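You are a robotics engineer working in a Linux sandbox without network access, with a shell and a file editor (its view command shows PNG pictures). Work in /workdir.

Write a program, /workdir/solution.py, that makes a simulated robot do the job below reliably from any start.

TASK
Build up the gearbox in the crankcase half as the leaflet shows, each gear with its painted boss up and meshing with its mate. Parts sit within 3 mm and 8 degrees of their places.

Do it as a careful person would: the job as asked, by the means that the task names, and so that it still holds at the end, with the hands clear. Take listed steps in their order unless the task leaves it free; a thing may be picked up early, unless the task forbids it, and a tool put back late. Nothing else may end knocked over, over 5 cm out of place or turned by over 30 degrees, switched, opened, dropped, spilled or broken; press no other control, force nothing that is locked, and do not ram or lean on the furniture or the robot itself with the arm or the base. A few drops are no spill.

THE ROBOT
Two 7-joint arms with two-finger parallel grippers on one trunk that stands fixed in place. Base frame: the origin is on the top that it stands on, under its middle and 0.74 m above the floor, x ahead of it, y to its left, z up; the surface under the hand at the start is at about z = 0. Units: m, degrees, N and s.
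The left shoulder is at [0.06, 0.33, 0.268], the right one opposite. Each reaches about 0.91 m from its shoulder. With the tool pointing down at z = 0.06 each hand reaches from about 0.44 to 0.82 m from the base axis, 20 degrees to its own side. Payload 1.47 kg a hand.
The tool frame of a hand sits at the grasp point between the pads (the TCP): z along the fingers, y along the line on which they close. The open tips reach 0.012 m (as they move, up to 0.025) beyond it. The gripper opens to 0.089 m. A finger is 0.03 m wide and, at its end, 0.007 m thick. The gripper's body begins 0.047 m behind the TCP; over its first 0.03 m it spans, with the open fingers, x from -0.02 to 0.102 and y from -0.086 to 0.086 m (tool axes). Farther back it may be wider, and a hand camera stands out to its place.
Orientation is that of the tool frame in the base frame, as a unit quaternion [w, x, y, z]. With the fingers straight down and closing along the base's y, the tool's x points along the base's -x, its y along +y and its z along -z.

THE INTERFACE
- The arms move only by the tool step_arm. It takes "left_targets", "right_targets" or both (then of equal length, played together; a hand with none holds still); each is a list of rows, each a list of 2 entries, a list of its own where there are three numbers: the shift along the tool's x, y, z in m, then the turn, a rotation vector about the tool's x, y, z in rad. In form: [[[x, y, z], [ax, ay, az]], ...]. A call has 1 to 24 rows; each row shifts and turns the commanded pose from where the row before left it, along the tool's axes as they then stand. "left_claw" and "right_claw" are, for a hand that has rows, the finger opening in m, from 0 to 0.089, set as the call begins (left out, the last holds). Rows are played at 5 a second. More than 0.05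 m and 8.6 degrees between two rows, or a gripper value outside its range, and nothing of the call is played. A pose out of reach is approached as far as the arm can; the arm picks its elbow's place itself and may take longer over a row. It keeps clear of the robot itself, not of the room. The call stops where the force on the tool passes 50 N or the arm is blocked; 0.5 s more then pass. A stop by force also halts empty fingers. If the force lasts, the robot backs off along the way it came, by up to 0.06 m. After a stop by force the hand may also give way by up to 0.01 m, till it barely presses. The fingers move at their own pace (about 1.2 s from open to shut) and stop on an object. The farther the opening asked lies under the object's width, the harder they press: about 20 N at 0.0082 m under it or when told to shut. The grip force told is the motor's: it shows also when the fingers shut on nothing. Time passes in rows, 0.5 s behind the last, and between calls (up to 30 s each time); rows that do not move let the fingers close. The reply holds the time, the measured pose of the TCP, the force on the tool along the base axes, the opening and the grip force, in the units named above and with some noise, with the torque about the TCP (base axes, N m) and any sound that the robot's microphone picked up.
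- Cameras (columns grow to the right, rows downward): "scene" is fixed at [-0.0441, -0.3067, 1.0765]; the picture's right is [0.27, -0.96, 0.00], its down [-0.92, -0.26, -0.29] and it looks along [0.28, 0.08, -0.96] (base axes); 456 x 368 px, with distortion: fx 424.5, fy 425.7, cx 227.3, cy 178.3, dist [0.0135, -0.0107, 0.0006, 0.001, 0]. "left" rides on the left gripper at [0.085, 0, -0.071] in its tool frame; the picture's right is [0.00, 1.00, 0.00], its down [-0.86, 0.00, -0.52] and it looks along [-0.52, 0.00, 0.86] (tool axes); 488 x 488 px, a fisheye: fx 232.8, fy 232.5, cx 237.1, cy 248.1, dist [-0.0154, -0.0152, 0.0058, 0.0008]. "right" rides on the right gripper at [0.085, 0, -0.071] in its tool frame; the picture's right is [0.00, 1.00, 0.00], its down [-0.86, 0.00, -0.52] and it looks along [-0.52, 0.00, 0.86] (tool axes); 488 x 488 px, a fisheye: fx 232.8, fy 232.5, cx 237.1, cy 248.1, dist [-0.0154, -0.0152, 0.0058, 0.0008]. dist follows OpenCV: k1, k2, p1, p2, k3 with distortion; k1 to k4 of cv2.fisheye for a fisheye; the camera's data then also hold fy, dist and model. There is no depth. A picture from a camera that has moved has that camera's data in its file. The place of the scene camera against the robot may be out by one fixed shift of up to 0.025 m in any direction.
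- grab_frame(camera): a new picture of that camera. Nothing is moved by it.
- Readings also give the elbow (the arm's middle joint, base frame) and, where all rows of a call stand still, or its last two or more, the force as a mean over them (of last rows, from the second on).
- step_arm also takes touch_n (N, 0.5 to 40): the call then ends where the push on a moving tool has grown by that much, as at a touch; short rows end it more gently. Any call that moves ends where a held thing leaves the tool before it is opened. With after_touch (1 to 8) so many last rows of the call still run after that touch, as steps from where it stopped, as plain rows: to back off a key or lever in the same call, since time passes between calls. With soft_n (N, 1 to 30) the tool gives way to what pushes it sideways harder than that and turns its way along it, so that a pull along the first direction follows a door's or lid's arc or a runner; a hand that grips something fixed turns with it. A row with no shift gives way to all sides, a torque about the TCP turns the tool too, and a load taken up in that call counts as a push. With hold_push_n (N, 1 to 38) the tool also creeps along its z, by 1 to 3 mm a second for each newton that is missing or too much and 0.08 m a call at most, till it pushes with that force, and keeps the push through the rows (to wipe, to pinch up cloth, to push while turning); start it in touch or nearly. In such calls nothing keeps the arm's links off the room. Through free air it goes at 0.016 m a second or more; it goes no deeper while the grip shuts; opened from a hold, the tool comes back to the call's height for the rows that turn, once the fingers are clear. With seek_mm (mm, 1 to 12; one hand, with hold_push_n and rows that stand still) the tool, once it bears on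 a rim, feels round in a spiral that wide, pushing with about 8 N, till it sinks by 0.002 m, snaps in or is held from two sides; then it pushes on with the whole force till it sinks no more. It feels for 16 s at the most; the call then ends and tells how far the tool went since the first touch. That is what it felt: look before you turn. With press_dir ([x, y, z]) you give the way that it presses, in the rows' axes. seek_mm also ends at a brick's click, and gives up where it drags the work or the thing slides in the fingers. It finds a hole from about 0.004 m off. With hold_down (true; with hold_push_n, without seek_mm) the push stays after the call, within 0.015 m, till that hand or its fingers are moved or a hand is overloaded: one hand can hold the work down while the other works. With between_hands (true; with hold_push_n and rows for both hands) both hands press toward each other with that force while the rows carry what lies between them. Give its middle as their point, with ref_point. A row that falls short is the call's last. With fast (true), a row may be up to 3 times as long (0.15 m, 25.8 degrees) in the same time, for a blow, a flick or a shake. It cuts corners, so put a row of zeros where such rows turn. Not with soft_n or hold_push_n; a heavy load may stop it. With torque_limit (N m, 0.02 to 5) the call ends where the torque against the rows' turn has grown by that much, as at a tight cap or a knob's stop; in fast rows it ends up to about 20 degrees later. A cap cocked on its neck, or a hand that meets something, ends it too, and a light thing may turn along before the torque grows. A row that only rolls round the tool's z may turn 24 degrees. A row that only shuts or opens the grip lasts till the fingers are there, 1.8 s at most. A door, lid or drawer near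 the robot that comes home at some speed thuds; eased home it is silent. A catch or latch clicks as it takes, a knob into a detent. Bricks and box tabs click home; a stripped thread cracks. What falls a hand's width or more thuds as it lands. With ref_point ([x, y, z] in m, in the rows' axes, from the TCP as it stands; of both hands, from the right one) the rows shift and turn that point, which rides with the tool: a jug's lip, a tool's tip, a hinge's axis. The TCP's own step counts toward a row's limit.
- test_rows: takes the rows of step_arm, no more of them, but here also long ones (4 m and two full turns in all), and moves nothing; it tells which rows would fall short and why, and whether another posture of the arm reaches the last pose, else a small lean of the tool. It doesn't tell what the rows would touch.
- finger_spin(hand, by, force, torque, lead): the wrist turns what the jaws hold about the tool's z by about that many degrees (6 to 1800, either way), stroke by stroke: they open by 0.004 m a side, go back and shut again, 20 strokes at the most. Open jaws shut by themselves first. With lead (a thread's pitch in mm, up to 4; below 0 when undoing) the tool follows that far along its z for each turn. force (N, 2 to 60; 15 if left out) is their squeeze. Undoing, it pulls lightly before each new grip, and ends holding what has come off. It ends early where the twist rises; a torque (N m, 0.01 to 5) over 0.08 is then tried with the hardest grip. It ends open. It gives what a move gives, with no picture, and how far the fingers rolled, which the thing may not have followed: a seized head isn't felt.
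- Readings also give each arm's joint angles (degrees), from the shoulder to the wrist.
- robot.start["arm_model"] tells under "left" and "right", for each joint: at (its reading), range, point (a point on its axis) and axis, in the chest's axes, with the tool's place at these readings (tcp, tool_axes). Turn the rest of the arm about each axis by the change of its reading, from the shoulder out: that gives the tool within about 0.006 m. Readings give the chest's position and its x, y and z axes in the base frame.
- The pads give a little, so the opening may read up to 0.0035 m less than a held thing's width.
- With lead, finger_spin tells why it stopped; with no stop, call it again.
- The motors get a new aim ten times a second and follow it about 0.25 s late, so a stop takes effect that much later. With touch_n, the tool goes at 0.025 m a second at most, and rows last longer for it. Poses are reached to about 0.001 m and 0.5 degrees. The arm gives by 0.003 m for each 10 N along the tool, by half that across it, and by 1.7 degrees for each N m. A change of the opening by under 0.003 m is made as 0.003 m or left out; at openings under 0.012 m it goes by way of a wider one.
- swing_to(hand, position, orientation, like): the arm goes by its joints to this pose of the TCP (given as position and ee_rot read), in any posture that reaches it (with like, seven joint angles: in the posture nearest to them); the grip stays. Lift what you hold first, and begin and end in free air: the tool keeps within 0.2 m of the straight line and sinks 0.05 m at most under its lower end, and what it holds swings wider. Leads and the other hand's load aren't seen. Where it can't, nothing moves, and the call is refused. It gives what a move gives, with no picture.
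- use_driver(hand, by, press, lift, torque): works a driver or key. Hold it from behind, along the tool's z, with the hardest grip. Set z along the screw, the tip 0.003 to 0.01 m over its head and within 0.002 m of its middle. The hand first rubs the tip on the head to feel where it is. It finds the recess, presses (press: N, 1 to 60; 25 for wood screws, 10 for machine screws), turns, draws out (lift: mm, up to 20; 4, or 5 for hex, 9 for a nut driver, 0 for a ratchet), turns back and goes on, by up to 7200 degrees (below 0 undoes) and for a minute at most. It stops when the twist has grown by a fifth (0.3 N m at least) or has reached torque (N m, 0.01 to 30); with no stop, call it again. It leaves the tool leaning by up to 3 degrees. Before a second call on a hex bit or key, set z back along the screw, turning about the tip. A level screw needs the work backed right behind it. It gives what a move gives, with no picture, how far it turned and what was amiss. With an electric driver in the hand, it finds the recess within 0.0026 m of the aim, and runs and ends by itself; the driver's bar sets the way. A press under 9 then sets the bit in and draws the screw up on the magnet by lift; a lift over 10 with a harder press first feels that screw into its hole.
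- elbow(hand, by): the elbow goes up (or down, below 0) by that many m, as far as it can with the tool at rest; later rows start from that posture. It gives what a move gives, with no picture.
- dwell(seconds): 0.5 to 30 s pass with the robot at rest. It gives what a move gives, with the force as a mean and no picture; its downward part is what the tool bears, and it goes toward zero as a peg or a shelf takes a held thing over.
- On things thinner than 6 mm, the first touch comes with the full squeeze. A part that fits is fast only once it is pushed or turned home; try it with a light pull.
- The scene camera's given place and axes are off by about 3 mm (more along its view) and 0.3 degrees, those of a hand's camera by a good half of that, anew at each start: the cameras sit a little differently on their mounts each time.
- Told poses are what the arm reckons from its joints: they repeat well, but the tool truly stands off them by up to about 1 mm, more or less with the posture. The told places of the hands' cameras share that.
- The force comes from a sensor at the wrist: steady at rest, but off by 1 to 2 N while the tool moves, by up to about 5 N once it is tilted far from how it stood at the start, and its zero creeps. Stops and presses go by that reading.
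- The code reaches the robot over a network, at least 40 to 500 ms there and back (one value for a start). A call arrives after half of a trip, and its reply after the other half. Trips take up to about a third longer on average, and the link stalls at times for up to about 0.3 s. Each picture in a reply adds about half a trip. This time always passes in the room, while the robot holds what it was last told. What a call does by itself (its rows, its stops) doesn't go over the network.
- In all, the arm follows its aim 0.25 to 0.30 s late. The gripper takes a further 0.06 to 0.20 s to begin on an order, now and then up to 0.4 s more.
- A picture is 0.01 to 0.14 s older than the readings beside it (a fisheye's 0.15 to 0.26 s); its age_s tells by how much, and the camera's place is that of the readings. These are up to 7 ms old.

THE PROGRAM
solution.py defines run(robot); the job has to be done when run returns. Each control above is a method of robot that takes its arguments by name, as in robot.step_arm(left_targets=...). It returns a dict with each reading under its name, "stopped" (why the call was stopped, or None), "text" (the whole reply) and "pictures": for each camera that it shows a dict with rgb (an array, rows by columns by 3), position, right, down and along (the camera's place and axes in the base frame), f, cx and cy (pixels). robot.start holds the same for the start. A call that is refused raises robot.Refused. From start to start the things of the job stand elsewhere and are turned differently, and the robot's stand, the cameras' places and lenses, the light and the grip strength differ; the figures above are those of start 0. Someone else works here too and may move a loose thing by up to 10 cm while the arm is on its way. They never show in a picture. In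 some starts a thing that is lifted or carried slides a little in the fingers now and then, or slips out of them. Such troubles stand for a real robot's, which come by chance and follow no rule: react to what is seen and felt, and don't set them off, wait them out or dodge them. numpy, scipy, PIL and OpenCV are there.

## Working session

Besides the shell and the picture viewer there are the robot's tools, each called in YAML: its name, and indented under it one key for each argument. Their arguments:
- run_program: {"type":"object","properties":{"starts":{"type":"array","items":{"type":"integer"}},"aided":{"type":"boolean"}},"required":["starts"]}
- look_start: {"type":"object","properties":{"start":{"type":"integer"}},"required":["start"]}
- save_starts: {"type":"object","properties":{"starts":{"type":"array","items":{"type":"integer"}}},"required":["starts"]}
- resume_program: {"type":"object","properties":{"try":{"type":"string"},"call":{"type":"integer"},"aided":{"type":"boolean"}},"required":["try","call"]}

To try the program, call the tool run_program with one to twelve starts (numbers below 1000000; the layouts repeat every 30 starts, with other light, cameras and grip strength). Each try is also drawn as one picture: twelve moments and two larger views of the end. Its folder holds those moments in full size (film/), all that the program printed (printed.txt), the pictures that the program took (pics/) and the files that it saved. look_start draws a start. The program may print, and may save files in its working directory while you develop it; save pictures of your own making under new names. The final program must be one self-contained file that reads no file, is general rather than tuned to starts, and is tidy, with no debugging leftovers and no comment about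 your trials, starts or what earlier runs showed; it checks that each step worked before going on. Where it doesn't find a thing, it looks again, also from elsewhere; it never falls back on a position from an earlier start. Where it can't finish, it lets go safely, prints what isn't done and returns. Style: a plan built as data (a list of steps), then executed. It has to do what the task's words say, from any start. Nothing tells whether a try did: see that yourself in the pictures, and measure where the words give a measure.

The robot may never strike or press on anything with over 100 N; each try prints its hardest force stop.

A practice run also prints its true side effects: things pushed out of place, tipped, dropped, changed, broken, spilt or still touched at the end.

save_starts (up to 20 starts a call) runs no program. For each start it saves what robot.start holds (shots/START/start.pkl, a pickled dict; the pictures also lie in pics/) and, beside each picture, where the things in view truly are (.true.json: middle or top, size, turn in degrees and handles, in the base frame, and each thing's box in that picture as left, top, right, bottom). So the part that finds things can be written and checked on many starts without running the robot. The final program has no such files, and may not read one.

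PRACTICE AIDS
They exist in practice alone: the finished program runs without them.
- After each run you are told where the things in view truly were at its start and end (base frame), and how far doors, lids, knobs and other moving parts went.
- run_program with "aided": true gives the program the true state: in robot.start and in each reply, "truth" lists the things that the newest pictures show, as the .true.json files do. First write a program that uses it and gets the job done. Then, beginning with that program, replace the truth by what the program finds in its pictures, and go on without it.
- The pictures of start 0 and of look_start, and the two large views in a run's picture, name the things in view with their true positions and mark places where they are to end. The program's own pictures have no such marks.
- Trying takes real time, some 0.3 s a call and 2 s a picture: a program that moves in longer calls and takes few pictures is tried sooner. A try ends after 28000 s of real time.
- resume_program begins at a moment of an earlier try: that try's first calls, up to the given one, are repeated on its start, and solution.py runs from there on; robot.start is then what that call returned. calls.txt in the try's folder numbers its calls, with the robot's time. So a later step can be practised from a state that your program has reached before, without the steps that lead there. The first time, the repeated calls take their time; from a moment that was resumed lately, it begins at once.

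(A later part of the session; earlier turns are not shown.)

```bash
cd /workdir; cat src/30_shapes.py src/32_room.py src/34_sight.py
```

```text
# ---------------------------------------------------------------- the parts' shapes
# A part's frame has its origin in the middle of its foot, and z along its axis.

MODULE = 1.75


class Shape:
    """What a part looks like: its edges, points in layers from its core to its surround, and whence each is seen."""
    teeth = 0

    def prepare(self, edges, directions):
        self.edges, self.directions = edges, directions
        cloud = np.random.default_rng(0).uniform(self.low - 8, self.high + 8, (50000, 3))
        depth = self.distance(cloud)
        skin = cloud[(depth > -1.5) & (depth < -0.5)]
        self.skin = skin[self.tint(skin) >= 0][:300]
        self.skin_tint = self.tint(self.skin)
        self.halo = cloud[(depth > 2) & (depth < 4)][:300]
        self.core = cloud[depth < max(-4.5, 0.6 * depth.min())][:60]
        self.bulk = cloud[depth < 0, 2].mean()
        self.reversible = self.distance(self.skin * (1, 1, -1) + self.height * UP).max() < 0
        self.surround = cloud[(depth > 5) & (depth < 8)][:200]
        march = np.concatenate([np.arange(0, 10, 0.75), np.arange(10, 100, 2)])[:, None, None]

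        def nearest(points, steps):
            return np.array([self.distance(points + steps * way).min(0) for way in directions])

        self.edge_seen = (nearest(edges.points, march[1:]) > -0.25) & (abs(directions @ edges.tangents.T) < 0.97)
        self.skin_seen = nearest(self.skin, march[4:]) > 0.3
        self.halo_seen = np.minimum(nearest(self.halo, march), nearest(self.halo, -march)) > 1.5


class Turned(Shape):
    """A part made on a lathe: sections (low, high, radius, tint) and painted rings (height, inner, outer, tint).

    One section may be rough, with teeth or a spring in place of clean edges.
    """
    round = True

    def __init__(self, sections, bore=0.0, rings=(), rough=None, teeth=0):
        self.sections, self.bore, self.rings, self.teeth = sections, bore, rings, teeth
        self.height = sections[-1][1]
        self.radius = max(section[2] for section in sections)
        self.low, self.high = vec(-self.radius, -self.radius, 0), vec(self.radius, self.radius, self.height)
        self.rough = None if rough is None else sections[rough]
        pitch = 1.0 if self.radius < 6 else 2.0
        plain = [section for section in sections if section is not self.rough]
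        circles = {(z, round(radius)): radius for low, high, radius, _ in plain for z in (low, high)}
        circles |= {(z, round(radius)): radius for z, inner, outer, _ in rings for radius in (inner, outer)}
        circles |= {(z, 0): bore for z in (0, self.height) if bore}
        pieces = [arc(z * UP, radius, pitch=pitch) for (z, _), radius in circles.items()]
        pieces += [line(vec(0, side * radius, low), vec(0, side * radius, high), pitch=pitch)
                   for low, high, radius, _ in plain for side in (-1, 1) if high - low > 3]
        slants = np.radians(np.arange(3, 180, 6))
        self.prepare(joined(pieces), np.stack([np.sin(slants), 0 * slants, np.cos(slants)], 1))

    def distance(self, points):
        flat = np.stack([np.hypot(points[..., 0], points[..., 1]), points[..., 2]], -1)
        return np.min([box_distance(flat, vec(self.bore or -radius, low), vec(radius, high))
                       for low, high, radius, _ in self.sections], 0)

    def lowest(self, axes):
        """How far above the foot the lowest point lies, in an attitude."""
        level = np.hypot(*axes[2, :2])
        return min(z * axes[2, 2] - radius * level for low, high, radius, _ in self.sections for z in (low, high))

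    def tint(self, points):
        """The tint at points of the skin; none (-1) in the bore, among the teeth and where paint ends."""
        radial, height = norm(points[:, :2]), points[:, 2]
        tints = np.full(len(points), GREY)
        for low, high, _, tint in self.sections:
            tints[(height > low) & (height < high)] = tint
        for z, inner, outer, tint in self.rings:
            tints[(abs(height - z) < 3.5) & (radial > inner - 1) & (radial < outer + 2)] = -1
            tints[(abs(height - z) < 1.6) & (radial > inner + 0.5) & (radial < outer - 0.5)] = tint
        in_bore = (radial < self.bore + 1.5) & (abs(height - self.height / 2) < self.height / 2 - 1.5) & (self.bore > 0)
        return np.where(in_bore | (radial > self.radius - 3) & (self.teeth > 0), -1, tints)

    @staticmethod
    def facing(axes, toward):
        """The same axis, with x turned toward a direction."""
        side = unit(np.cross(axes[..., 2], toward + 1e-6))
        return np.stack([np.cross(side, axes[..., 2]), side, axes[..., 2]], -1)


class Plate(Shape):
    """A flat frame, long along x and thin along y, round a window of brass gauze."""
    round = False

    def __init__(self, length, thickness, height, border):
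        self.height, self.radius, self.border = height, length / 2, border
        self.low, self.high = vec(-length / 2, -thickness / 2, 0), vec(length / 2, thickness / 2, height)
        corners = corners_of(self.low, self.high)
        pieces = [line(a, b) for a, b in itertools.combinations(corners, 2) if np.sum(a != b) == 1]
        ways = np.array([way for way in itertools.product((-1, -0.3, 0.3, 1), repeat=3) if 1 in np.abs(way)])
        self.prepare(joined(pieces), unit(ways))

    def distance(self, points):
        return box_distance(points, self.low, self.high)

    def lowest(self, axes):
        return (corners_of(self.low, self.high) @ axes[2]).min()

    def tint(self, points):
        return np.where(box_distance(points[:, ::2], self.low[::2], self.high[::2]) < -self.border, YELLOW, GREY)

    @staticmethod
    def facing(axes, toward):
        return axes


def gear(teeth, paint):
    tip = MODULE * (teeth / 2 + 1)
    ring = [(8.5, 12, min(16.6, tip - 4.5), paint)] if teeth > 17 else []
    return Turned([(0, 8.5, tip, GREY), (8.5, 12, 12, GREY), (12, 16.2, 12.2, paint)], 7.7, ring, 0, teeth)


BEARING = Turned([(0, 11, 17.2, GREY)], 7.6, [(z, 10.5, 14.5, ORANGE) for z in (0, 11)])
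MAIN_SHAFT = Turned([(0, 22, 7.3, GREY), (22, 32.5, 14, GREY), (32.5, 39, 10, GREY), (39, 102.5, 7.3, GREY)],
                    rough=1, teeth=14)
LAY_SHAFT = Turned([(0, 22, 7.2, GREY), (22, 24, 9.7, GREY), (24, 102.5, 7.2, GREY)])
WASHER = Turned([(0, 2, 13.4, GREY)], 7.9)
DRUM = Turned([(0, 18, 6, GREY), (18, 80, 17.1, GREY), (80, 92, 5.6, GREY)])
SPINDLE = Turned([(0, 17.5, 6.8, GREY), (17.5, 22.5, 13.5, YELLOW), (22.5, 46, 12.4, GREY), (46, 50.3, 14, YELLOW),
                  (50.3, 88, 6.8, GREY)], rough=2)
DOWEL = Turned([(0, 20, 5, GREY)], rings=[(z, 3, 5, GREY) for z in (0, 20)])
STRAINER = Plate(44, 5, 34, 4)


# ---------------------------------------------------------------- what stands in the way

MARGIN = 10.0
LEAFLET_SLANT, LEAFLET_TOP, CLUTTER_TOP = 61.5, 275, 90


class Solid:
    """A thing in the room: its frame, the box round it in that frame, and a finer distance if it has one.

    The plain ones are those of the background's tint.
    """

    def __init__(self, pose, low, high, distance=None, plain=False):
        self.pose, self.plain = pose, plain
        self.distance = distance or (lambda points: box_distance(points, low, high))
        corners = pose(corners_of(low, high))
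        self.low, self.high = corners.min(0), corners.max(0)

    def gaps(self, points, margin=MARGIN):
        """How far each set of points stays from it, up to a margin. The points are sets by points by 3."""
        near = np.ones(points.shape[:2], bool)
        for k in range(3):
            near &= (points[..., k] > self.low[k] - margin) & (points[..., k] < self.high[k] + margin)
        gaps = np.full(len(points), margin, float)
        np.minimum.at(gaps, np.nonzero(near)[0], self.distance(self.pose.local(points[near])))
        return gaps


def prism(flat_distance, top):
    """The distance from an upright body, given the one from its ground plan."""
    return lambda points: box_distance(np.stack([flat_distance(points), points[:, 2]], 1), vec(-999, 0), vec(0, top))


def post(at, radius, top):
    return Solid(Pose(at * (1, 1, 0)), vec(-radius, -radius, 0), vec(radius, radius, top),
                 prism(lambda points: norm(points[:, :2]) - radius, top))


def fixed_solids(case):
    """The bench, the board with its racks, and the case's floor, wall and bosses."""
    solids = [Solid(Pose(np.zeros(3)), vec(-2000, -2000, -500), vec(2000, 2000, 0), plain=True)]
    solids += [Solid(case, vec(x0, y0, 0), vec(x1, y1, top), plain=True) for x0, x1, y0, y1, top in WOODEN_BLOCKS]
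    solids += [Solid(case, vec(x0, y0, 0), vec(x1, y1, top)) for x0, x1, y0, y1, top in CASE_BLOCKS]
    solids += [post(case(at), radius, at[2]) for at, radius in CASE_POSTS]
    return solids + [Solid(case, vec(-90, -140, 0), vec(105, 135, RIM_TOP), tub_distance)]


def robot_solids(shoulders):
    """The robot's trunk, and each arm's column with its flange."""
    return [post(np.zeros(3), 56, 1100)] + [post(at, *size) for at in shoulders for size in ((68, 15), (56, 330))]


def large_thing(case, footprint):
    """What stands on a footprint: behind the case the leaflet, which leans back; elsewhere a bin or the like."""
    points = case.local(footprint)[:, :2]
    rows = np.round(points[:, 1] / 10)
    if points[:, 0].min() > 100 and np.ptp(points[:, 1]) > 300:
        front = np.array([min(points[rows == row], key=lambda point: point[0]) for row in np.unique(rows)[3:-3]])
        skew, foot = np.polyfit(front[:, 1], front[:, 0], 1)
        frame = case * Pose(vec(foot - 2, 0, 0), turn(UP, -np.degrees(np.arctan(skew))))
        across = frame.local(footprint)
        across = across[across[:, 0] < 40, 1]
        low, high = vec(0, across.min() - 3, 0), vec(300, across.max() + 3, LEAFLET_TOP)
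        face = turn(NORTH, -LEAFLET_SLANT) @ UP
        return Solid(frame, low, high, lambda local: np.maximum(box_distance(local, low, high), local @ face))
    outline = cv2.boxPoints(cv2.minAreaRect(points.astype(np.float32))).astype(float)[::-1]
    return Solid(case, np.append(outline.min(0) - 12, 0), np.append(outline.max(0) + 12, CLUTTER_TOP),
                 prism(lambda local: outline_distance(local, outline) - np.minimum(local[:, 2] / 5, 12), CLUTTER_TOP))


def gaps_to(solids, points, margin=MARGIN):
    """How far each set of points stays from each of the solids that are near: sets by solids."""
    flat = points.reshape(-1, 3)
    low, high = flat.min(0, initial=np.inf) - margin, flat.max(0, initial=-np.inf) + margin
    near = [solid for solid in solids if (solid.low < high).all() and (solid.high > low).all()]
    return np.stack([np.full(len(points), margin)] + [solid.gaps(points, margin) for solid in near], 1)


def meets(solids, points, directions, length=150):
    """Which rays run into a solid."""
    rays = points[:, None] + np.arange(2, length, 3.5)[:, None] * unit(directions)[:, None]
    return gaps_to(solids, rays, 0).min(1) < -0.5


def crowding(gaps):
    """A cost that grows as the gaps close, and rules a pose out where one of them is all but shut."""
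    return np.where(gaps.min(-1) < 0.7, np.inf, (3 * (1 - gaps / MARGIN) ** 3).sum(-1))


# ---------------------------------------------------------------- matching a part with pictures

CHANCE = np.random.default_rng(1)
UNTOLD = 0.6


def spaced(chosen, count):
    """At most so many of the chosen, evenly spread, as indices."""
    indices = np.flatnonzero(chosen)
    return indices[np.linspace(0, len(indices) - 1, min(count, len(indices))).astype(int)]


class Sight:
    """What a view would show of a part that stands about at a pose, among the solids in the room."""

    def __init__(self, shape, pose, view, solids):
        self.shape, self.view = shape, view
        self.toward = view.pose.at - pose.along(shape.height / 2)
        frame = self.facing(pose)
        row = (shape.directions @ (self.toward @ frame.axes)).argmax()

        def shown(points):
            return view.shows(view.project(frame(points))) & ~meets(solids, frame(points), view.pose.at - frame(points))

        def on_background(points):
            return ~meets([solid for solid in solids if not solid.plain], frame(points), frame(points) - view.pose.at)

        edges = shape.edges.only(shape.edge_seen[row])
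        self.edges = edges.only(shown(edges.points))
        self.share = len(self.edges.points) / len(edges.points)
        skin, halo = spaced(shape.skin_seen[row], 60), spaced(shape.halo_seen[row], 40)
        skin, halo = skin[shown(shape.skin[skin])], halo[shown(shape.halo[halo])]
        self.spots = np.concatenate([shape.skin[skin], shape.halo[halo]])
        self.tints = np.concatenate([shape.skin_tint[skin], np.full(len(halo), BACKGROUND)])
        self.shares = np.repeat([0.35 / max(len(skin), 10), 0.2 / max(len(halo), 10)], [len(skin), len(halo)])
        self.shares *= on_background(self.spots) | ~np.isin(self.tints, (GREY, BACKGROUND))
        if shape.teeth:
            face = shape.rough[int(self.toward @ pose.axis > 0)]
            angles = np.arange(4 * shape.teeth) * 90 / shape.teeth
            self.pitch_circle = (shape.radius - MODULE) * heading(angles) + face * UP
            self.teeth_shown = shown(self.pitch_circle)

    def facing(self, pose):
        return Pose(pose.at, self.shape.facing(pose.axes, self.toward))

    def rate(self, at, axes, broad=False):
        """How well each of some poses explains the picture, up to 1: by its edges, its tints and its teeth."""
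        view, turned = self.view, self.shape.facing(axes, self.toward).transpose(0, 2, 1)

        def pixels(points):
            return view.project(at[:, None] + points @ turned)

        edges = self.edges.only(spaced(np.ones(len(self.edges.points)), 80))
        on_edge = pixels(edges.points)
        run = pixels(edges.points + edges.tangents) - on_edge
        (x, y), lengths = np.moveaxis(unit(run), -1, 0), norm(run[0])
        grain = sample(view.broad_grain if broad else view.grain, on_edge)
        mark = (grain[..., 0] * (y * y - x * x) - grain[..., 1] * 2 * x * y) @ lengths / max(lengths.sum(), 12)
        mark = 0.6 * np.minimum(mark, 0.3 + 0.5 * mark)
        support = (view.tints[view.cells(pixels(self.spots))] * TINT_SUPPORT[self.tints]).sum(-1)
        mark += 0.5 * UNTOLD + (support - UNTOLD) @ self.shares
        if self.shape.teeth:
            shades = sample(view.smooth, pixels(self.pitch_circle))
            ripple = (shades - np.roll(shades, 2, 1)) * self.teeth_shown[:, None]
            ripple /= norm(ripple)[..., None] + 3
            beat = np.einsum("pkc,k->pc", ripple, 1j ** np.arange(len(self.pitch_circle)))
            mark += 0.5 * (norm(abs(beat)) - 0.25 * self.teeth_shown.sum()) / max(self.teeth_shown.sum(), 60)
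        return mark


def sights_of(shape, pose, views, solids, count=5):
    """The part as the nearest views would show it."""
    middle = pose.along(shape.height / 2)
    showing = [view for view in views if view.shows(view.project(middle)) and norm(view.pose.at - middle) < 480]
    showing.sort(key=lambda view: norm(view.pose.at - middle))
    return [Sight(shape, pose, view, solids) for view in showing[:count]]


def rate(sights, poses, broad=False):
    at, axes = np.array([pose.at for pose in poses]), np.array([pose.axes for pose in poses])
    mark = np.average([sight.rate(at, axes, broad) for sight in sights], 0,
                      [(sight.share + 0.01) / norm(sight.toward) for sight in sights])
    return 0.3 + (mark - 0.3) * min(1, max(sight.share for sight in sights) / 0.6)


def jostle(sights, pose, spread, rounds, crowd=60):
    """Improves a pose by trying many near it, round after round. Also gives its rating."""
    spread = np.array(spread, float)
    for _ in range(rounds):
        middle = pose.along(sights[0].shape.height / 2)
        steps = CHANCE.normal(size=(crowd, 6)) * spread
        steps[0] = 0
        poses = [pose.turned(rotation, middle).shifted(step[:3]) for rotation, step in zip(turn(steps[:, 3:]), steps)]
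        best = steps[np.argsort(-rate(sights, poses, spread[0] > 1.8))[:crowd // 10]]
        pose = pose.turned(turn(best[:, 3:].mean(0)), middle).shifted(best[:, :3].mean(0))
        spread = 0.5 * spread + 0.4 * best.std(0)
    return pose, rate(sights, [pose])[0]


def fit_pose(sights, pose, spread, reaches=(3, 2, 1.5, 1.5), axes=np.eye(3)):
    """Fits a part's edges to the pictures, within a spread of shifts and turns. Also gives the share that agree."""
    springs = np.kron(np.eye(2), axes) / spread
    stiffness, strain = springs @ springs.T, np.zeros(6)
    for reach in reaches:
        middle, rows = pose.along(sights[0].shape.height / 2), []
        for sight in sights:
            edges = sight.edges.placed(sight.facing(pose))
            offset, slope, clearness = seek_edges(sight.view, edges, reach)
            rows.append((rigid_slopes(slope, edges.points, middle), offset, clearness))
        slopes, offsets, weights = map(np.concatenate, zip(*rows))
        step = robust_step(slopes, offsets, weights, reach, stiffness, strain)
        strain += step
        pose = pose.turned(turn(step[3:]), middle).shifted(step[:3])
    return pose, np.sum(weights * (abs(offsets) < 0.6)) / max(len(weights), 20)
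```

```bash
cd /workdir; cat src/35_find.py src/40_arm.py src/50_grips.py
```

```text
# ---------------------------------------------------------------- finding parts

VOXEL = 4.0
LEVELS = (0, 12, 20)
FOUND = 0.46
DEBUG = None


class Hull:
    """A box of the room in voxels: how surely each one is filled, with which paint, and how surely it is empty."""

    def __init__(self, views, low, high):
        self.low = low
        self.grid = np.stack(np.meshgrid(*(np.arange(a, b, VOXEL) for a, b in zip(low, high)), indexing="ij"), -1)
        counts = np.zeros(self.grid.shape[:3], np.float32)
        sums = np.zeros(counts.shape + (BACKGROUND + 1,), np.float32)
        for view in views:
            near = np.nonzero(norm(self.grid[:, :, 0] - view.pose.at) < 470)
            cells = view.cells(view.project(self.grid[near]))
            sums[near] += view.tints[cells] * view.free[cells][..., None]
            counts[near] += view.free[cells]
        shares = np.moveaxis(sums / np.maximum(counts, 2)[..., None], -1, 0)
        filled = shares[:BACKGROUND].sum(0) ** 2
        self.evidence = np.array([filled, *(filled ** 0.3 * shares[1:BACKGROUND] ** 0.7), 1 - filled])

    def footprints(self):
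        """Where large things stand."""
        filled = (self.evidence[GREY, :, :, 0] > 0.6).astype(np.uint8)
        labels, count = ndimage.label(cv2.morphologyEx(filled, cv2.MORPH_OPEN, np.ones((9, 9), np.uint8)))
        return [self.grid[labels == label, 0] for label in range(1, count + 1) if np.sum(labels == label) > 400]

    def leave_out(self, solids, margin):
        cells = np.argwhere(self.evidence[GREY] > 0.03)
        inside = gaps_to(solids, self.grid[tuple(cells.T)][:, None], margin).min(1) < margin
        self.evidence[(slice(BACKGROUND), *cells[inside].T)] = 0

    def match(self, shape, axes, level):
        """For a part that rests on a level in one attitude: how well it matches at each place, and its foot's height.

        The upper side counts for more, since low down bare steel mirrors the board.
        """
        foot = level - shape.lowest(axes)
        core = shape.core @ axes.T
        weights = 0.3 + (core[:, 2] - core[:, 2].min()) / np.ptp(core[:, 2])
        surround = shape.surround @ axes.T
        surround = surround[surround[:, 2] > core[:, 2].mean() - 3][:40]
        painted = spaced(shape.skin_tint != GREY, 30)
        groups = [(core, GREY, weights / weights.sum()), (surround, BACKGROUND, 0.7 / len(surround)),
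                  (shape.skin[painted] @ axes.T, shape.skin_tint[painted], 0.5 / max(len(painted), 1))]
        _, rows, columns, layers = self.evidence.shape
        total = np.zeros((rows, columns), np.float32)
        for points, channels, weights in groups:
            cells = np.round((points + (foot - self.low[2]) * UP) / VOXEL).astype(int)
            for i, j, k, channel, weight in np.broadcast(*cells.T, channels, weights):
                layer = self.evidence[channel, max(i, 0):rows + min(i, 0), max(j, 0):columns + min(j, 0),
                                      min(max(k, 0), layers - 1)]
                total[max(-i, 0):rows - max(i, 0), max(-j, 0):columns - max(j, 0)] += np.float32(weight) * layer
        return total, foot

    def guesses(self, shape, attitudes, count):
        """The distinct poses in which a part matches best."""
        found, distinct = [], []
        for axes, level in itertools.product(attitudes, LEVELS):
            total, foot = self.match(shape, axes, level)
            peaks = np.argwhere((total >= cv2.dilate(total, np.ones((5, 5), np.uint8))) & (total > 0.65))
            for i, j in peaks[np.argsort(-total[tuple(peaks.T)])[:count]]:
                found.append((total[i, j], Pose(vec(*self.grid[i, j, 0, :2], foot), axes)))
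        for _, pose in sorted(found, key=lambda guess: -guess[0]):
            if len(distinct) < count and not any(
                    norm(pose.along(shape.height / 2) - other.along(shape.height / 2)) < 10
                    and between(pose.axis, other.axis) < 35 for other in distinct):
                distinct.append(pose)
        return distinct


def tipped(slant, count):
    return [turn(heading(side), slant) for side in np.arange(count) * 360 / count]


def attitudes(shape):
    """The ways in which a part may rest: upright, lying, leaning."""
    if not shape.round:
        return [[turn(UP, side) @ turn(EAST, slant) for side in range(0, end, 15)]
                for slant, end in ((0, 180), (90, 360), (60, 360))]
    if shape.height > 2 * shape.radius + 5:
        return [[np.eye(3)], tipped(90, 36) + tipped(180, 1),
                [axes for slant in (20, 35, 48, 60, 72, 82, 105, 130) for axes in tipped(slant, 24)]]
    return [[np.eye(3)], tipped(28, 8) + tipped(180, 1), tipped(55, 8) + tipped(90, 12) + tipped(150, 8)]


def overlap(shape, pose, other):
    """Whether a part at a pose would fill some of the same room as another."""
    return max(np.mean(other.shape.distance(other.pose.local(pose(shape.skin))) < 0.5),
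               np.mean(shape.distance(pose.local(other.pose(other.shape.skin))) < 0.5)) > 0.08


def play_of(shape):
    """The shifts and turns by which a rough pose may be out."""
    tilt = min(12, 250 / max(shape.height, 2 * shape.radius))
    return vec(2, 2, 2, tilt, tilt, tilt)


def rested(shape, pose, solids, level=None):
    """The nearest pose in which a part stands or lies flat on the bench, the board or the rail."""
    standing = abs(pose.axis[2]) > 0.7
    axis = unit(pose.axis * ((0, 0, 1) if standing else (1, 1, 0)))
    pose = pose.turned(swing(pose.axis, axis), pose.along(shape.height / 2))
    if not shape.round:
        pose = pose.turned(swing(pose.axes[:, 0], unit(pose.axes[:, 0] * (1, 1, 0))), pose.along(shape.height / 2))
    low = pose.at[2] + shape.lowest(pose.axes)
    probes = np.array([[vec(*pose.along(shape.height / 2)[:2], level - 2)] for level in LEVELS])
    borne = gaps_to([solid for solid in solids if solid.plain], probes).min(1) < 0
    levels = [level for level, held in zip(LEVELS, borne) if held][int(borne[1]):]
    return pose.shifted(((level or min(levels, key=lambda level: abs(level - low))) - low) * UP)


def polished(shape, pose, views, solids, spread):
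    sights = sights_of(shape, pose, views, solids)
    if not sights:
        return pose, 0.0
    pose, _ = jostle(sights, pose, spread, 4)
    fitted, _ = fit_pose(sights, pose, 2 * spread + 0.01)
    scores = rate(sights, [pose, fitted])
    return (fitted if scores[1] > scores[0] - 0.03 else pose), scores.max()


def refined(shape, pose, views, solids):
    """The pose near a rough one that the pictures bear out best, resting flat if they allow it, and its score."""
    flat, flat_score = polished(shape, rested(shape, pose, solids), views, solids, play_of(shape) * (1, 1, 0, 0, 0, 1))
    free, free_score = polished(shape, pose if between(flat.axis, pose.axis) > 10 else flat, views, solids, play_of(shape))
    if flat_score > free_score - 0.04 or abs(free.axis[2]) > 0.99 and norm(free.at - flat.at) < 3:
        return flat, max(flat_score, free_score - 0.04)
    return free, free_score - 0.04


def end_for_end(shape, pose):
    """The pose turned over, with the part's bulk kept where it is."""
    return pose.turned(turn(pose.axes[:, 1], 180), pose.along(shape.bulk))


def either_way(shape, pose, views, solids):
    """A rough pose refined, or else the same end for end; in doubt a part stands the right way up."""
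    ways = [pose] if shape.reversible else [pose, end_for_end(shape, pose)]
    return max((refined(shape, way, views, solids) for way in ways), key=lambda found: found[1] + 0.03 * found[0].axis[2])


def candidates(shape, guesses, views, solids, known, count):
    """The few of some rough poses that the pictures bear out best, refined and scored."""
    tried = []
    for pose in guesses:
        sights = sights_of(shape, pose, views, solids)
        if len(sights) > 1:
            tried.append(jostle(sights, pose, play_of(shape) * (1 if pose.axis[2] == 1 else 2), 4, 50))
    tried = [trial for trial in tried if not any(overlap(shape, trial[0], other) for other in known)]
    tried.sort(key=lambda trial: -trial[1])
    return [refined(shape, pose, views, solids) for pose, _ in tried[:count]]


@dataclass(eq=False)
class Part:
    """One of the gearbox' parts; it has no pose while it is not known where it is."""
    shape: Shape
    pose: Pose = None
    score: float = 0.0
    last: np.ndarray = None
    seated: bool = False
    mishaps: Counter = field(default_factory=Counter)

    def lose(self, near):
        self.pose, self.last = None, near
        self.mishaps.clear()

    @property
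    def middle(self):
        return self.pose.along(self.shape.height / 2)

    @property
    def solid(self):
        return Solid(self.pose, self.shape.low, self.shape.high, self.shape.distance)


def locate(parts, hull, views, room):
    """Finds the parts that have no pose. The striking ones come first, as a piece of one can pass for a plain part."""
    stages = [[part for part in parts if part.shape not in (MAIN_SHAFT, LAY_SHAFT, WASHER, DOWEL)],
              [part for part in parts if part.shape in (MAIN_SHAFT, LAY_SHAFT)],
              [part for part in parts if part.shape in (WASHER, DOWEL)]]
    passes = [(0, 5, 0.62), (1, 12, 0.6), (2, 16, 0.56), (0, 16, 0.54), (2, 80, FOUND), (0, 16, FOUND)]
    offers = []
    for stage, (way, tries, bar) in itertools.product(stages, passes):
        known = [part for part in parts if part.pose]
        missing = [part for part in stage if not part.pose]
        if not missing:
            continue
        hull.leave_out([part.solid for part in known], 4)
        solids = room + [part.solid for part in known]
        for shape, count in Counter(part.shape for part in missing).items():
            guesses = hull.guesses(shape, attitudes(shape)[way], tries * count + 2)
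            found = candidates(shape, guesses, views, solids, known, count + way + 1)
            offers += [(score, shape, pose) for pose, score in found]
        for score, shape, pose in sorted(offers, key=lambda offer: -offer[0]):
            takers = [part for part in missing if part.shape is shape and not part.pose]
            if takers and score > bar and not any(overlap(shape, pose, other) for other in parts if other.pose):
                takers[0].pose = pose
                takers[0].score = score
    if DEBUG is not None: DEBUG.extend((0, *o) for o in offers)


# ---------------------------------------------------------------- arms

STILL = [[0, 0, 0], [0, 0, 0]]
WRIST = 247.0


class Arm:
    """One arm with its gripper and its camera."""

    def __init__(self, robot, side):
        self.robot, self.side = robot, side
        self.sign = 1 if side == "left" else -1
        self.reading = robot.start
        self.shoulder = 1000 * (np.array(robot.start["chest position"]) + robot.start["arm_model"][side]["point"][0])
        self.rest = upright_tool(self.shoulder + (230, self.sign * 200, 62), self.sign * 40)
        self.mount, self.white = np.zeros(9), np.ones(3)

    def read(self, name):
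        return np.array(self.reading[f"{self.side}_{name}"], float)

    @property
    def tool(self):
        w, x, y, z = self.read("ee_rot")
        return Pose(1000 * self.read("position"), Rotation.from_quat([x, y, z, w]).as_matrix())

    @property
    def gap(self):
        return 1000 * float(self.read("finger_gap"))

    def bearing(self, tool):
        return azimuth(tool.along(-WRIST) - self.shoulder)

    def twist(self, tool):
        """How far the camera stands from the side that faces away from the shoulder: about the last joint's angle."""
        return wrap(lean_and_side(tool.axes)[1] - self.bearing(tool))

    def strain(self, tool):
        """A cost for a pose that grows toward the ends of the arm's reach."""
        reach, lean = norm((tool.along(-WRIST) - self.shoulder)[:2]), between(tool.axis, -UP)
        if not 172 < reach < 705 or lean > 93:
            return np.inf
        return (self.twist(tool) / 130) ** 4 + (lean / 60) ** 2 + ((reach - 420) / 240) ** 6

    def sweep(self, start, goal, twist=None):
        """Poses along an arc round the shoulder, turning the way that keeps the last joint in its range."""
        (lean, side), (goal_lean, _) = lean_and_side(start.axes), lean_and_side(goal.axes)
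        roll = (self.twist(goal) - (self.twist(start) if twist is None else twist)
                + wrap(self.bearing(goal) - self.bearing(start)))
        near, far = start.at - self.shoulder, goal.at - self.shoulder
        pan = wrap(azimuth(far) - azimuth(near))
        far = turn(UP, -pan) @ far
        length = norm(far - near) + abs(np.radians(pan)) * max(norm(near[:2]), norm(far[:2]))
        count = int(np.ceil(max(length / 40, (abs(roll) + norm(goal_lean - lean)) / 8, 1)))
        return [Pose(self.shoulder + turn(UP, t * pan) @ (near + t * (far - near)),
                     turn(lean + t * (goal_lean - lean)) @ upright_tool(near, side + t * roll).axes)
                for t in np.arange(1, count + 1) / count]

    def sweep_on(self, start, goal):
        """A sweep that begins with the last joint as it now stands."""
        twist, joint = self.twist(start), self.sign * self.read("joint angles")[6]
        return self.sweep(start, goal, twist + 360 * round((joint - twist) / 360))

    def rows(self, poses):
        steps = [a.inverse() * b for a, b in zip([self.tool] + poses, poses)]
        return [[(step.at / 1000).tolist(), np.radians(turn_of(step.axes)).tolist()] for step in steps]

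    def reaches(self, poses):
        reply = self.robot.test_rows(**{f"{self.side}_targets": self.rows(poses)})
        return f"{self.side} hand would fall short" not in reply

    def play(self, rows, opening=None, **options):
        """Plays rows, and tells why they were stopped, if they were."""
        if opening is not None:
            options[f"{self.side}_claw"] = float(np.clip(opening, 0, WIDE_OPEN)) / 1000
        for first in range(0, len(rows), 24):
            self.reading = self.robot.step_arm(**{f"{self.side}_targets": rows[first:first + 24]}, **options)
            if self.reading["stopped"]:
                return self.reading["stopped"]
        return None

    def move(self, goal, stride=40.0, **options):
        return self.play(self.rows(straight(self.tool, goal, stride)), **options)

    def settle(self, goal, **options):
        """Moves to a pose, and makes up what is left."""
        for _ in range(3):
            stopped = self.move(goal, 10, **options)
            if stopped or norm(self.tool.at - goal.at) < 0.4:
                return stopped
        return None

    def press(self, force, rows=(STILL,) * 6, **options):
        """Pushes straight down while it plays rows."""
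        return self.play(list(rows), hold_push_n=force, press_dir=(-UP @ self.tool.axes).tolist(), **options)

    def look(self):
        self.play([STILL])
        picture = self.robot.grab_frame(camera=self.side)["pictures"][self.side]
        return View(picture, self.tool, self.gap).mounted(self.mount, self.white)


def straight(start, goal, stride=40.0):
    """Poses along a straight line."""
    rotation = turn_of(goal.axes @ start.axes.T)
    count = int(np.ceil(max(norm(goal.at - start.at) / stride, norm(rotation) / 8, 1)))
    return [Pose(start.at + t * (goal.at - start.at), turn(rotation, t) @ start.axes)
            for t in np.arange(1, count + 1) / count]


def at_height(pose, height):
    return pose.shifted((height - pose.at[2]) * UP)


# ---------------------------------------------------------------- choosing how to carry a part

PLAY = 9.0


@dataclass(frozen=True)
class Grip:
    """A way to pinch a part across its width.

    The tool is tilted from the part's axis, about the line on which the fingers close. Their leading corner lies at a
    height over the part's foot, and so far past its axis.
    """
    width: float
    height: float
    tilt: float = 0
    past: float = 15
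    cost: float = 0
    camera_up: bool = False

    def hold(self, spin):
        """The tool's pose in the part's frame."""
        axes = turn(NORTH, self.tilt) @ np.diag([1.0, -1.0, -1.0])
        at = vec(-self.past, 0, self.height) - axes @ vec(-15, 0, tip_reach(self.width))
        return Pose(np.zeros(3), turn(UP, spin)) * Pose(at, axes @ turn(UP, 180 * self.camera_up))


def grips_of(shape):
    if shape is BEARING:
        grips = [Grip(34.4, 7), Grip(34.4, 8.5, 15, 22, 1), Grip(34.4, 12, 28, 20, 1)]
    elif shape in (MAIN_SHAFT, LAY_SHAFT):
        grips = [Grip(14.5, 72), Grip(14.5, 84, cost=0.5), Grip(14.5, 82, 22, 15, 1), Grip(14.5, 86, 45, 11, 1),
                 Grip(14.5, 66, 45, 11, 0.7), Grip(14.5, 64, 45, 6, 1.5)]
    elif shape is SPINDLE:
        grips = [Grip(13.6, 62), Grip(13.6, 72, cost=0.5), Grip(13.6, 72, 22, 15, 1), Grip(13.6, 76, 45, 11, 1),
                 Grip(13.6, 80, 60, 11, 1.5)]
    elif shape is DRUM:
        grips = [Grip(34, 58), Grip(34, 68, cost=0.5), Grip(34, 64, 22, 15, 1), Grip(34, 64, 45, 14, 1),
                 Grip(34, 68, 60, 14, 1.5)]
    elif shape is DOWEL:
        grips = [Grip(10, 12), Grip(10, 41, 90, 4, 1), Grip(10, 17.5, 30, 4, 3)]
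    elif shape is WASHER:
        grips = [Grip(26.8, -3.5)]
    elif shape is STRAINER:
        grips = [Grip(44, 25)]
    else:
        grips = [Grip(24.4, 11)]
    return grips + [replace(grip, camera_up=True) for grip in grips if grip.tilt]


@cache
def hand_points(opening):
    """Points all over the gripper and the wrist, closer together on the fingers."""
    points = []
    for low, high in [*hand_boxes(opening), np.array([(-45, -45, -WRIST - 50), (45, 45, -230)])]:
        pitch = 5 if high[2] > -30 else 10 if high[2] > -200 else 30
        lines = [np.linspace(a, b, int(np.ceil((b - a) / pitch)) + 1) for a, b in zip(low, high)]
        grid = np.stack(np.meshgrid(*lines), -1).reshape(-1, 3)
        points.append(grid[box_distance(grid, low, high) > -0.1])
    return np.concatenate(points)


def gaps_along(solids, points, poses, margin=MARGIN):
    return gaps_to(solids, np.array([pose(points) for pose in poses], np.float32), margin)


def best_tool(arm, shape, grip, pose, solids, bound):
    """The least awkward of the tool's poses that have a part in a grip, and its cost, if that is under a bound."""
    tools = [pose * grip.hold(spin) for spin in (range(0, 360, 10) if shape.round else (90, 270))]
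    costs = np.array([arm.strain(tool) for tool in tools])
    tools, costs = [tool for tool, cost in zip(tools, costs) if cost < bound], costs[costs < bound]
    if not tools:
        return None, np.inf
    passed = [tool.shifted(shift) for tool in tools for shift in (0, 25 * UP, -45 * tool.axis)]
    gaps = gaps_along(solids, hand_points(grip.width + PLAY), passed)
    costs += crowding(gaps.reshape(len(tools), 3, -1).min(1))
    return tools[costs.argmin()], costs.min()


@dataclass(eq=False)
class Carry:
    """How a part gets from where it rests to a target: by which arm, in which grip, and the tool's two poses."""
    cost: float
    part: Part
    arm: Arm
    grip: Grip
    source: Pose
    pick: Pose
    target: Pose
    place: Pose

    def in_reach(self):
        tool = self.arm.tool
        ends = [tool, self.pick.shifted(-40 * self.pick.axis), self.place]
        tops = [at_height(end, max(end.at[2], 240)) for end in ends]
        out, back = self.arm.sweep_on(*tops[:2]), self.arm.sweep(*tops[1:])
        return self.arm.reaches([tops[0], *out[::-len(out) // 8][::-1], self.pick, tops[1],
                                 *back[::-len(back) // 8][::-1], self.place])


def carries(part, targets, arms, solids, bound):
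    """The ways to carry a part to one of some targets that cost less than a bound, the cheapest first."""
    shape, found = part.shape, []
    sources = [part.pose] + [part.pose * Pose(shape.height * UP, turn(EAST, 180))] * bool(shape.reversible)
    for grip, arm, source in itertools.product(grips_of(shape), arms, sources):
        bound = min([bound] + [carry.cost + 4 for carry in found])
        pick, cost = best_tool(arm, shape, grip, source, solids, bound - grip.cost)
        cost += grip.cost + 2 * part.mishaps[arm, grip]
        for target in targets:
            if cost < bound:
                place, more = best_tool(arm, shape, grip, target, solids, bound - cost)
                if cost + more < bound:
                    found.append(Carry(cost + more, part, arm, grip, source, pick, target, place))
    return sorted(found, key=lambda carry: carry.cost)


def pinned(part, others):
    """Whether one of some other parts lies over a part, so that it would be lifted along."""
    lifted = [part.pose.shifted(rise * UP) for rise in range(4, 100, 6)]
    return gaps_along([other.solid for other in others], part.shape.skin, lifted).min() < -0.5
```

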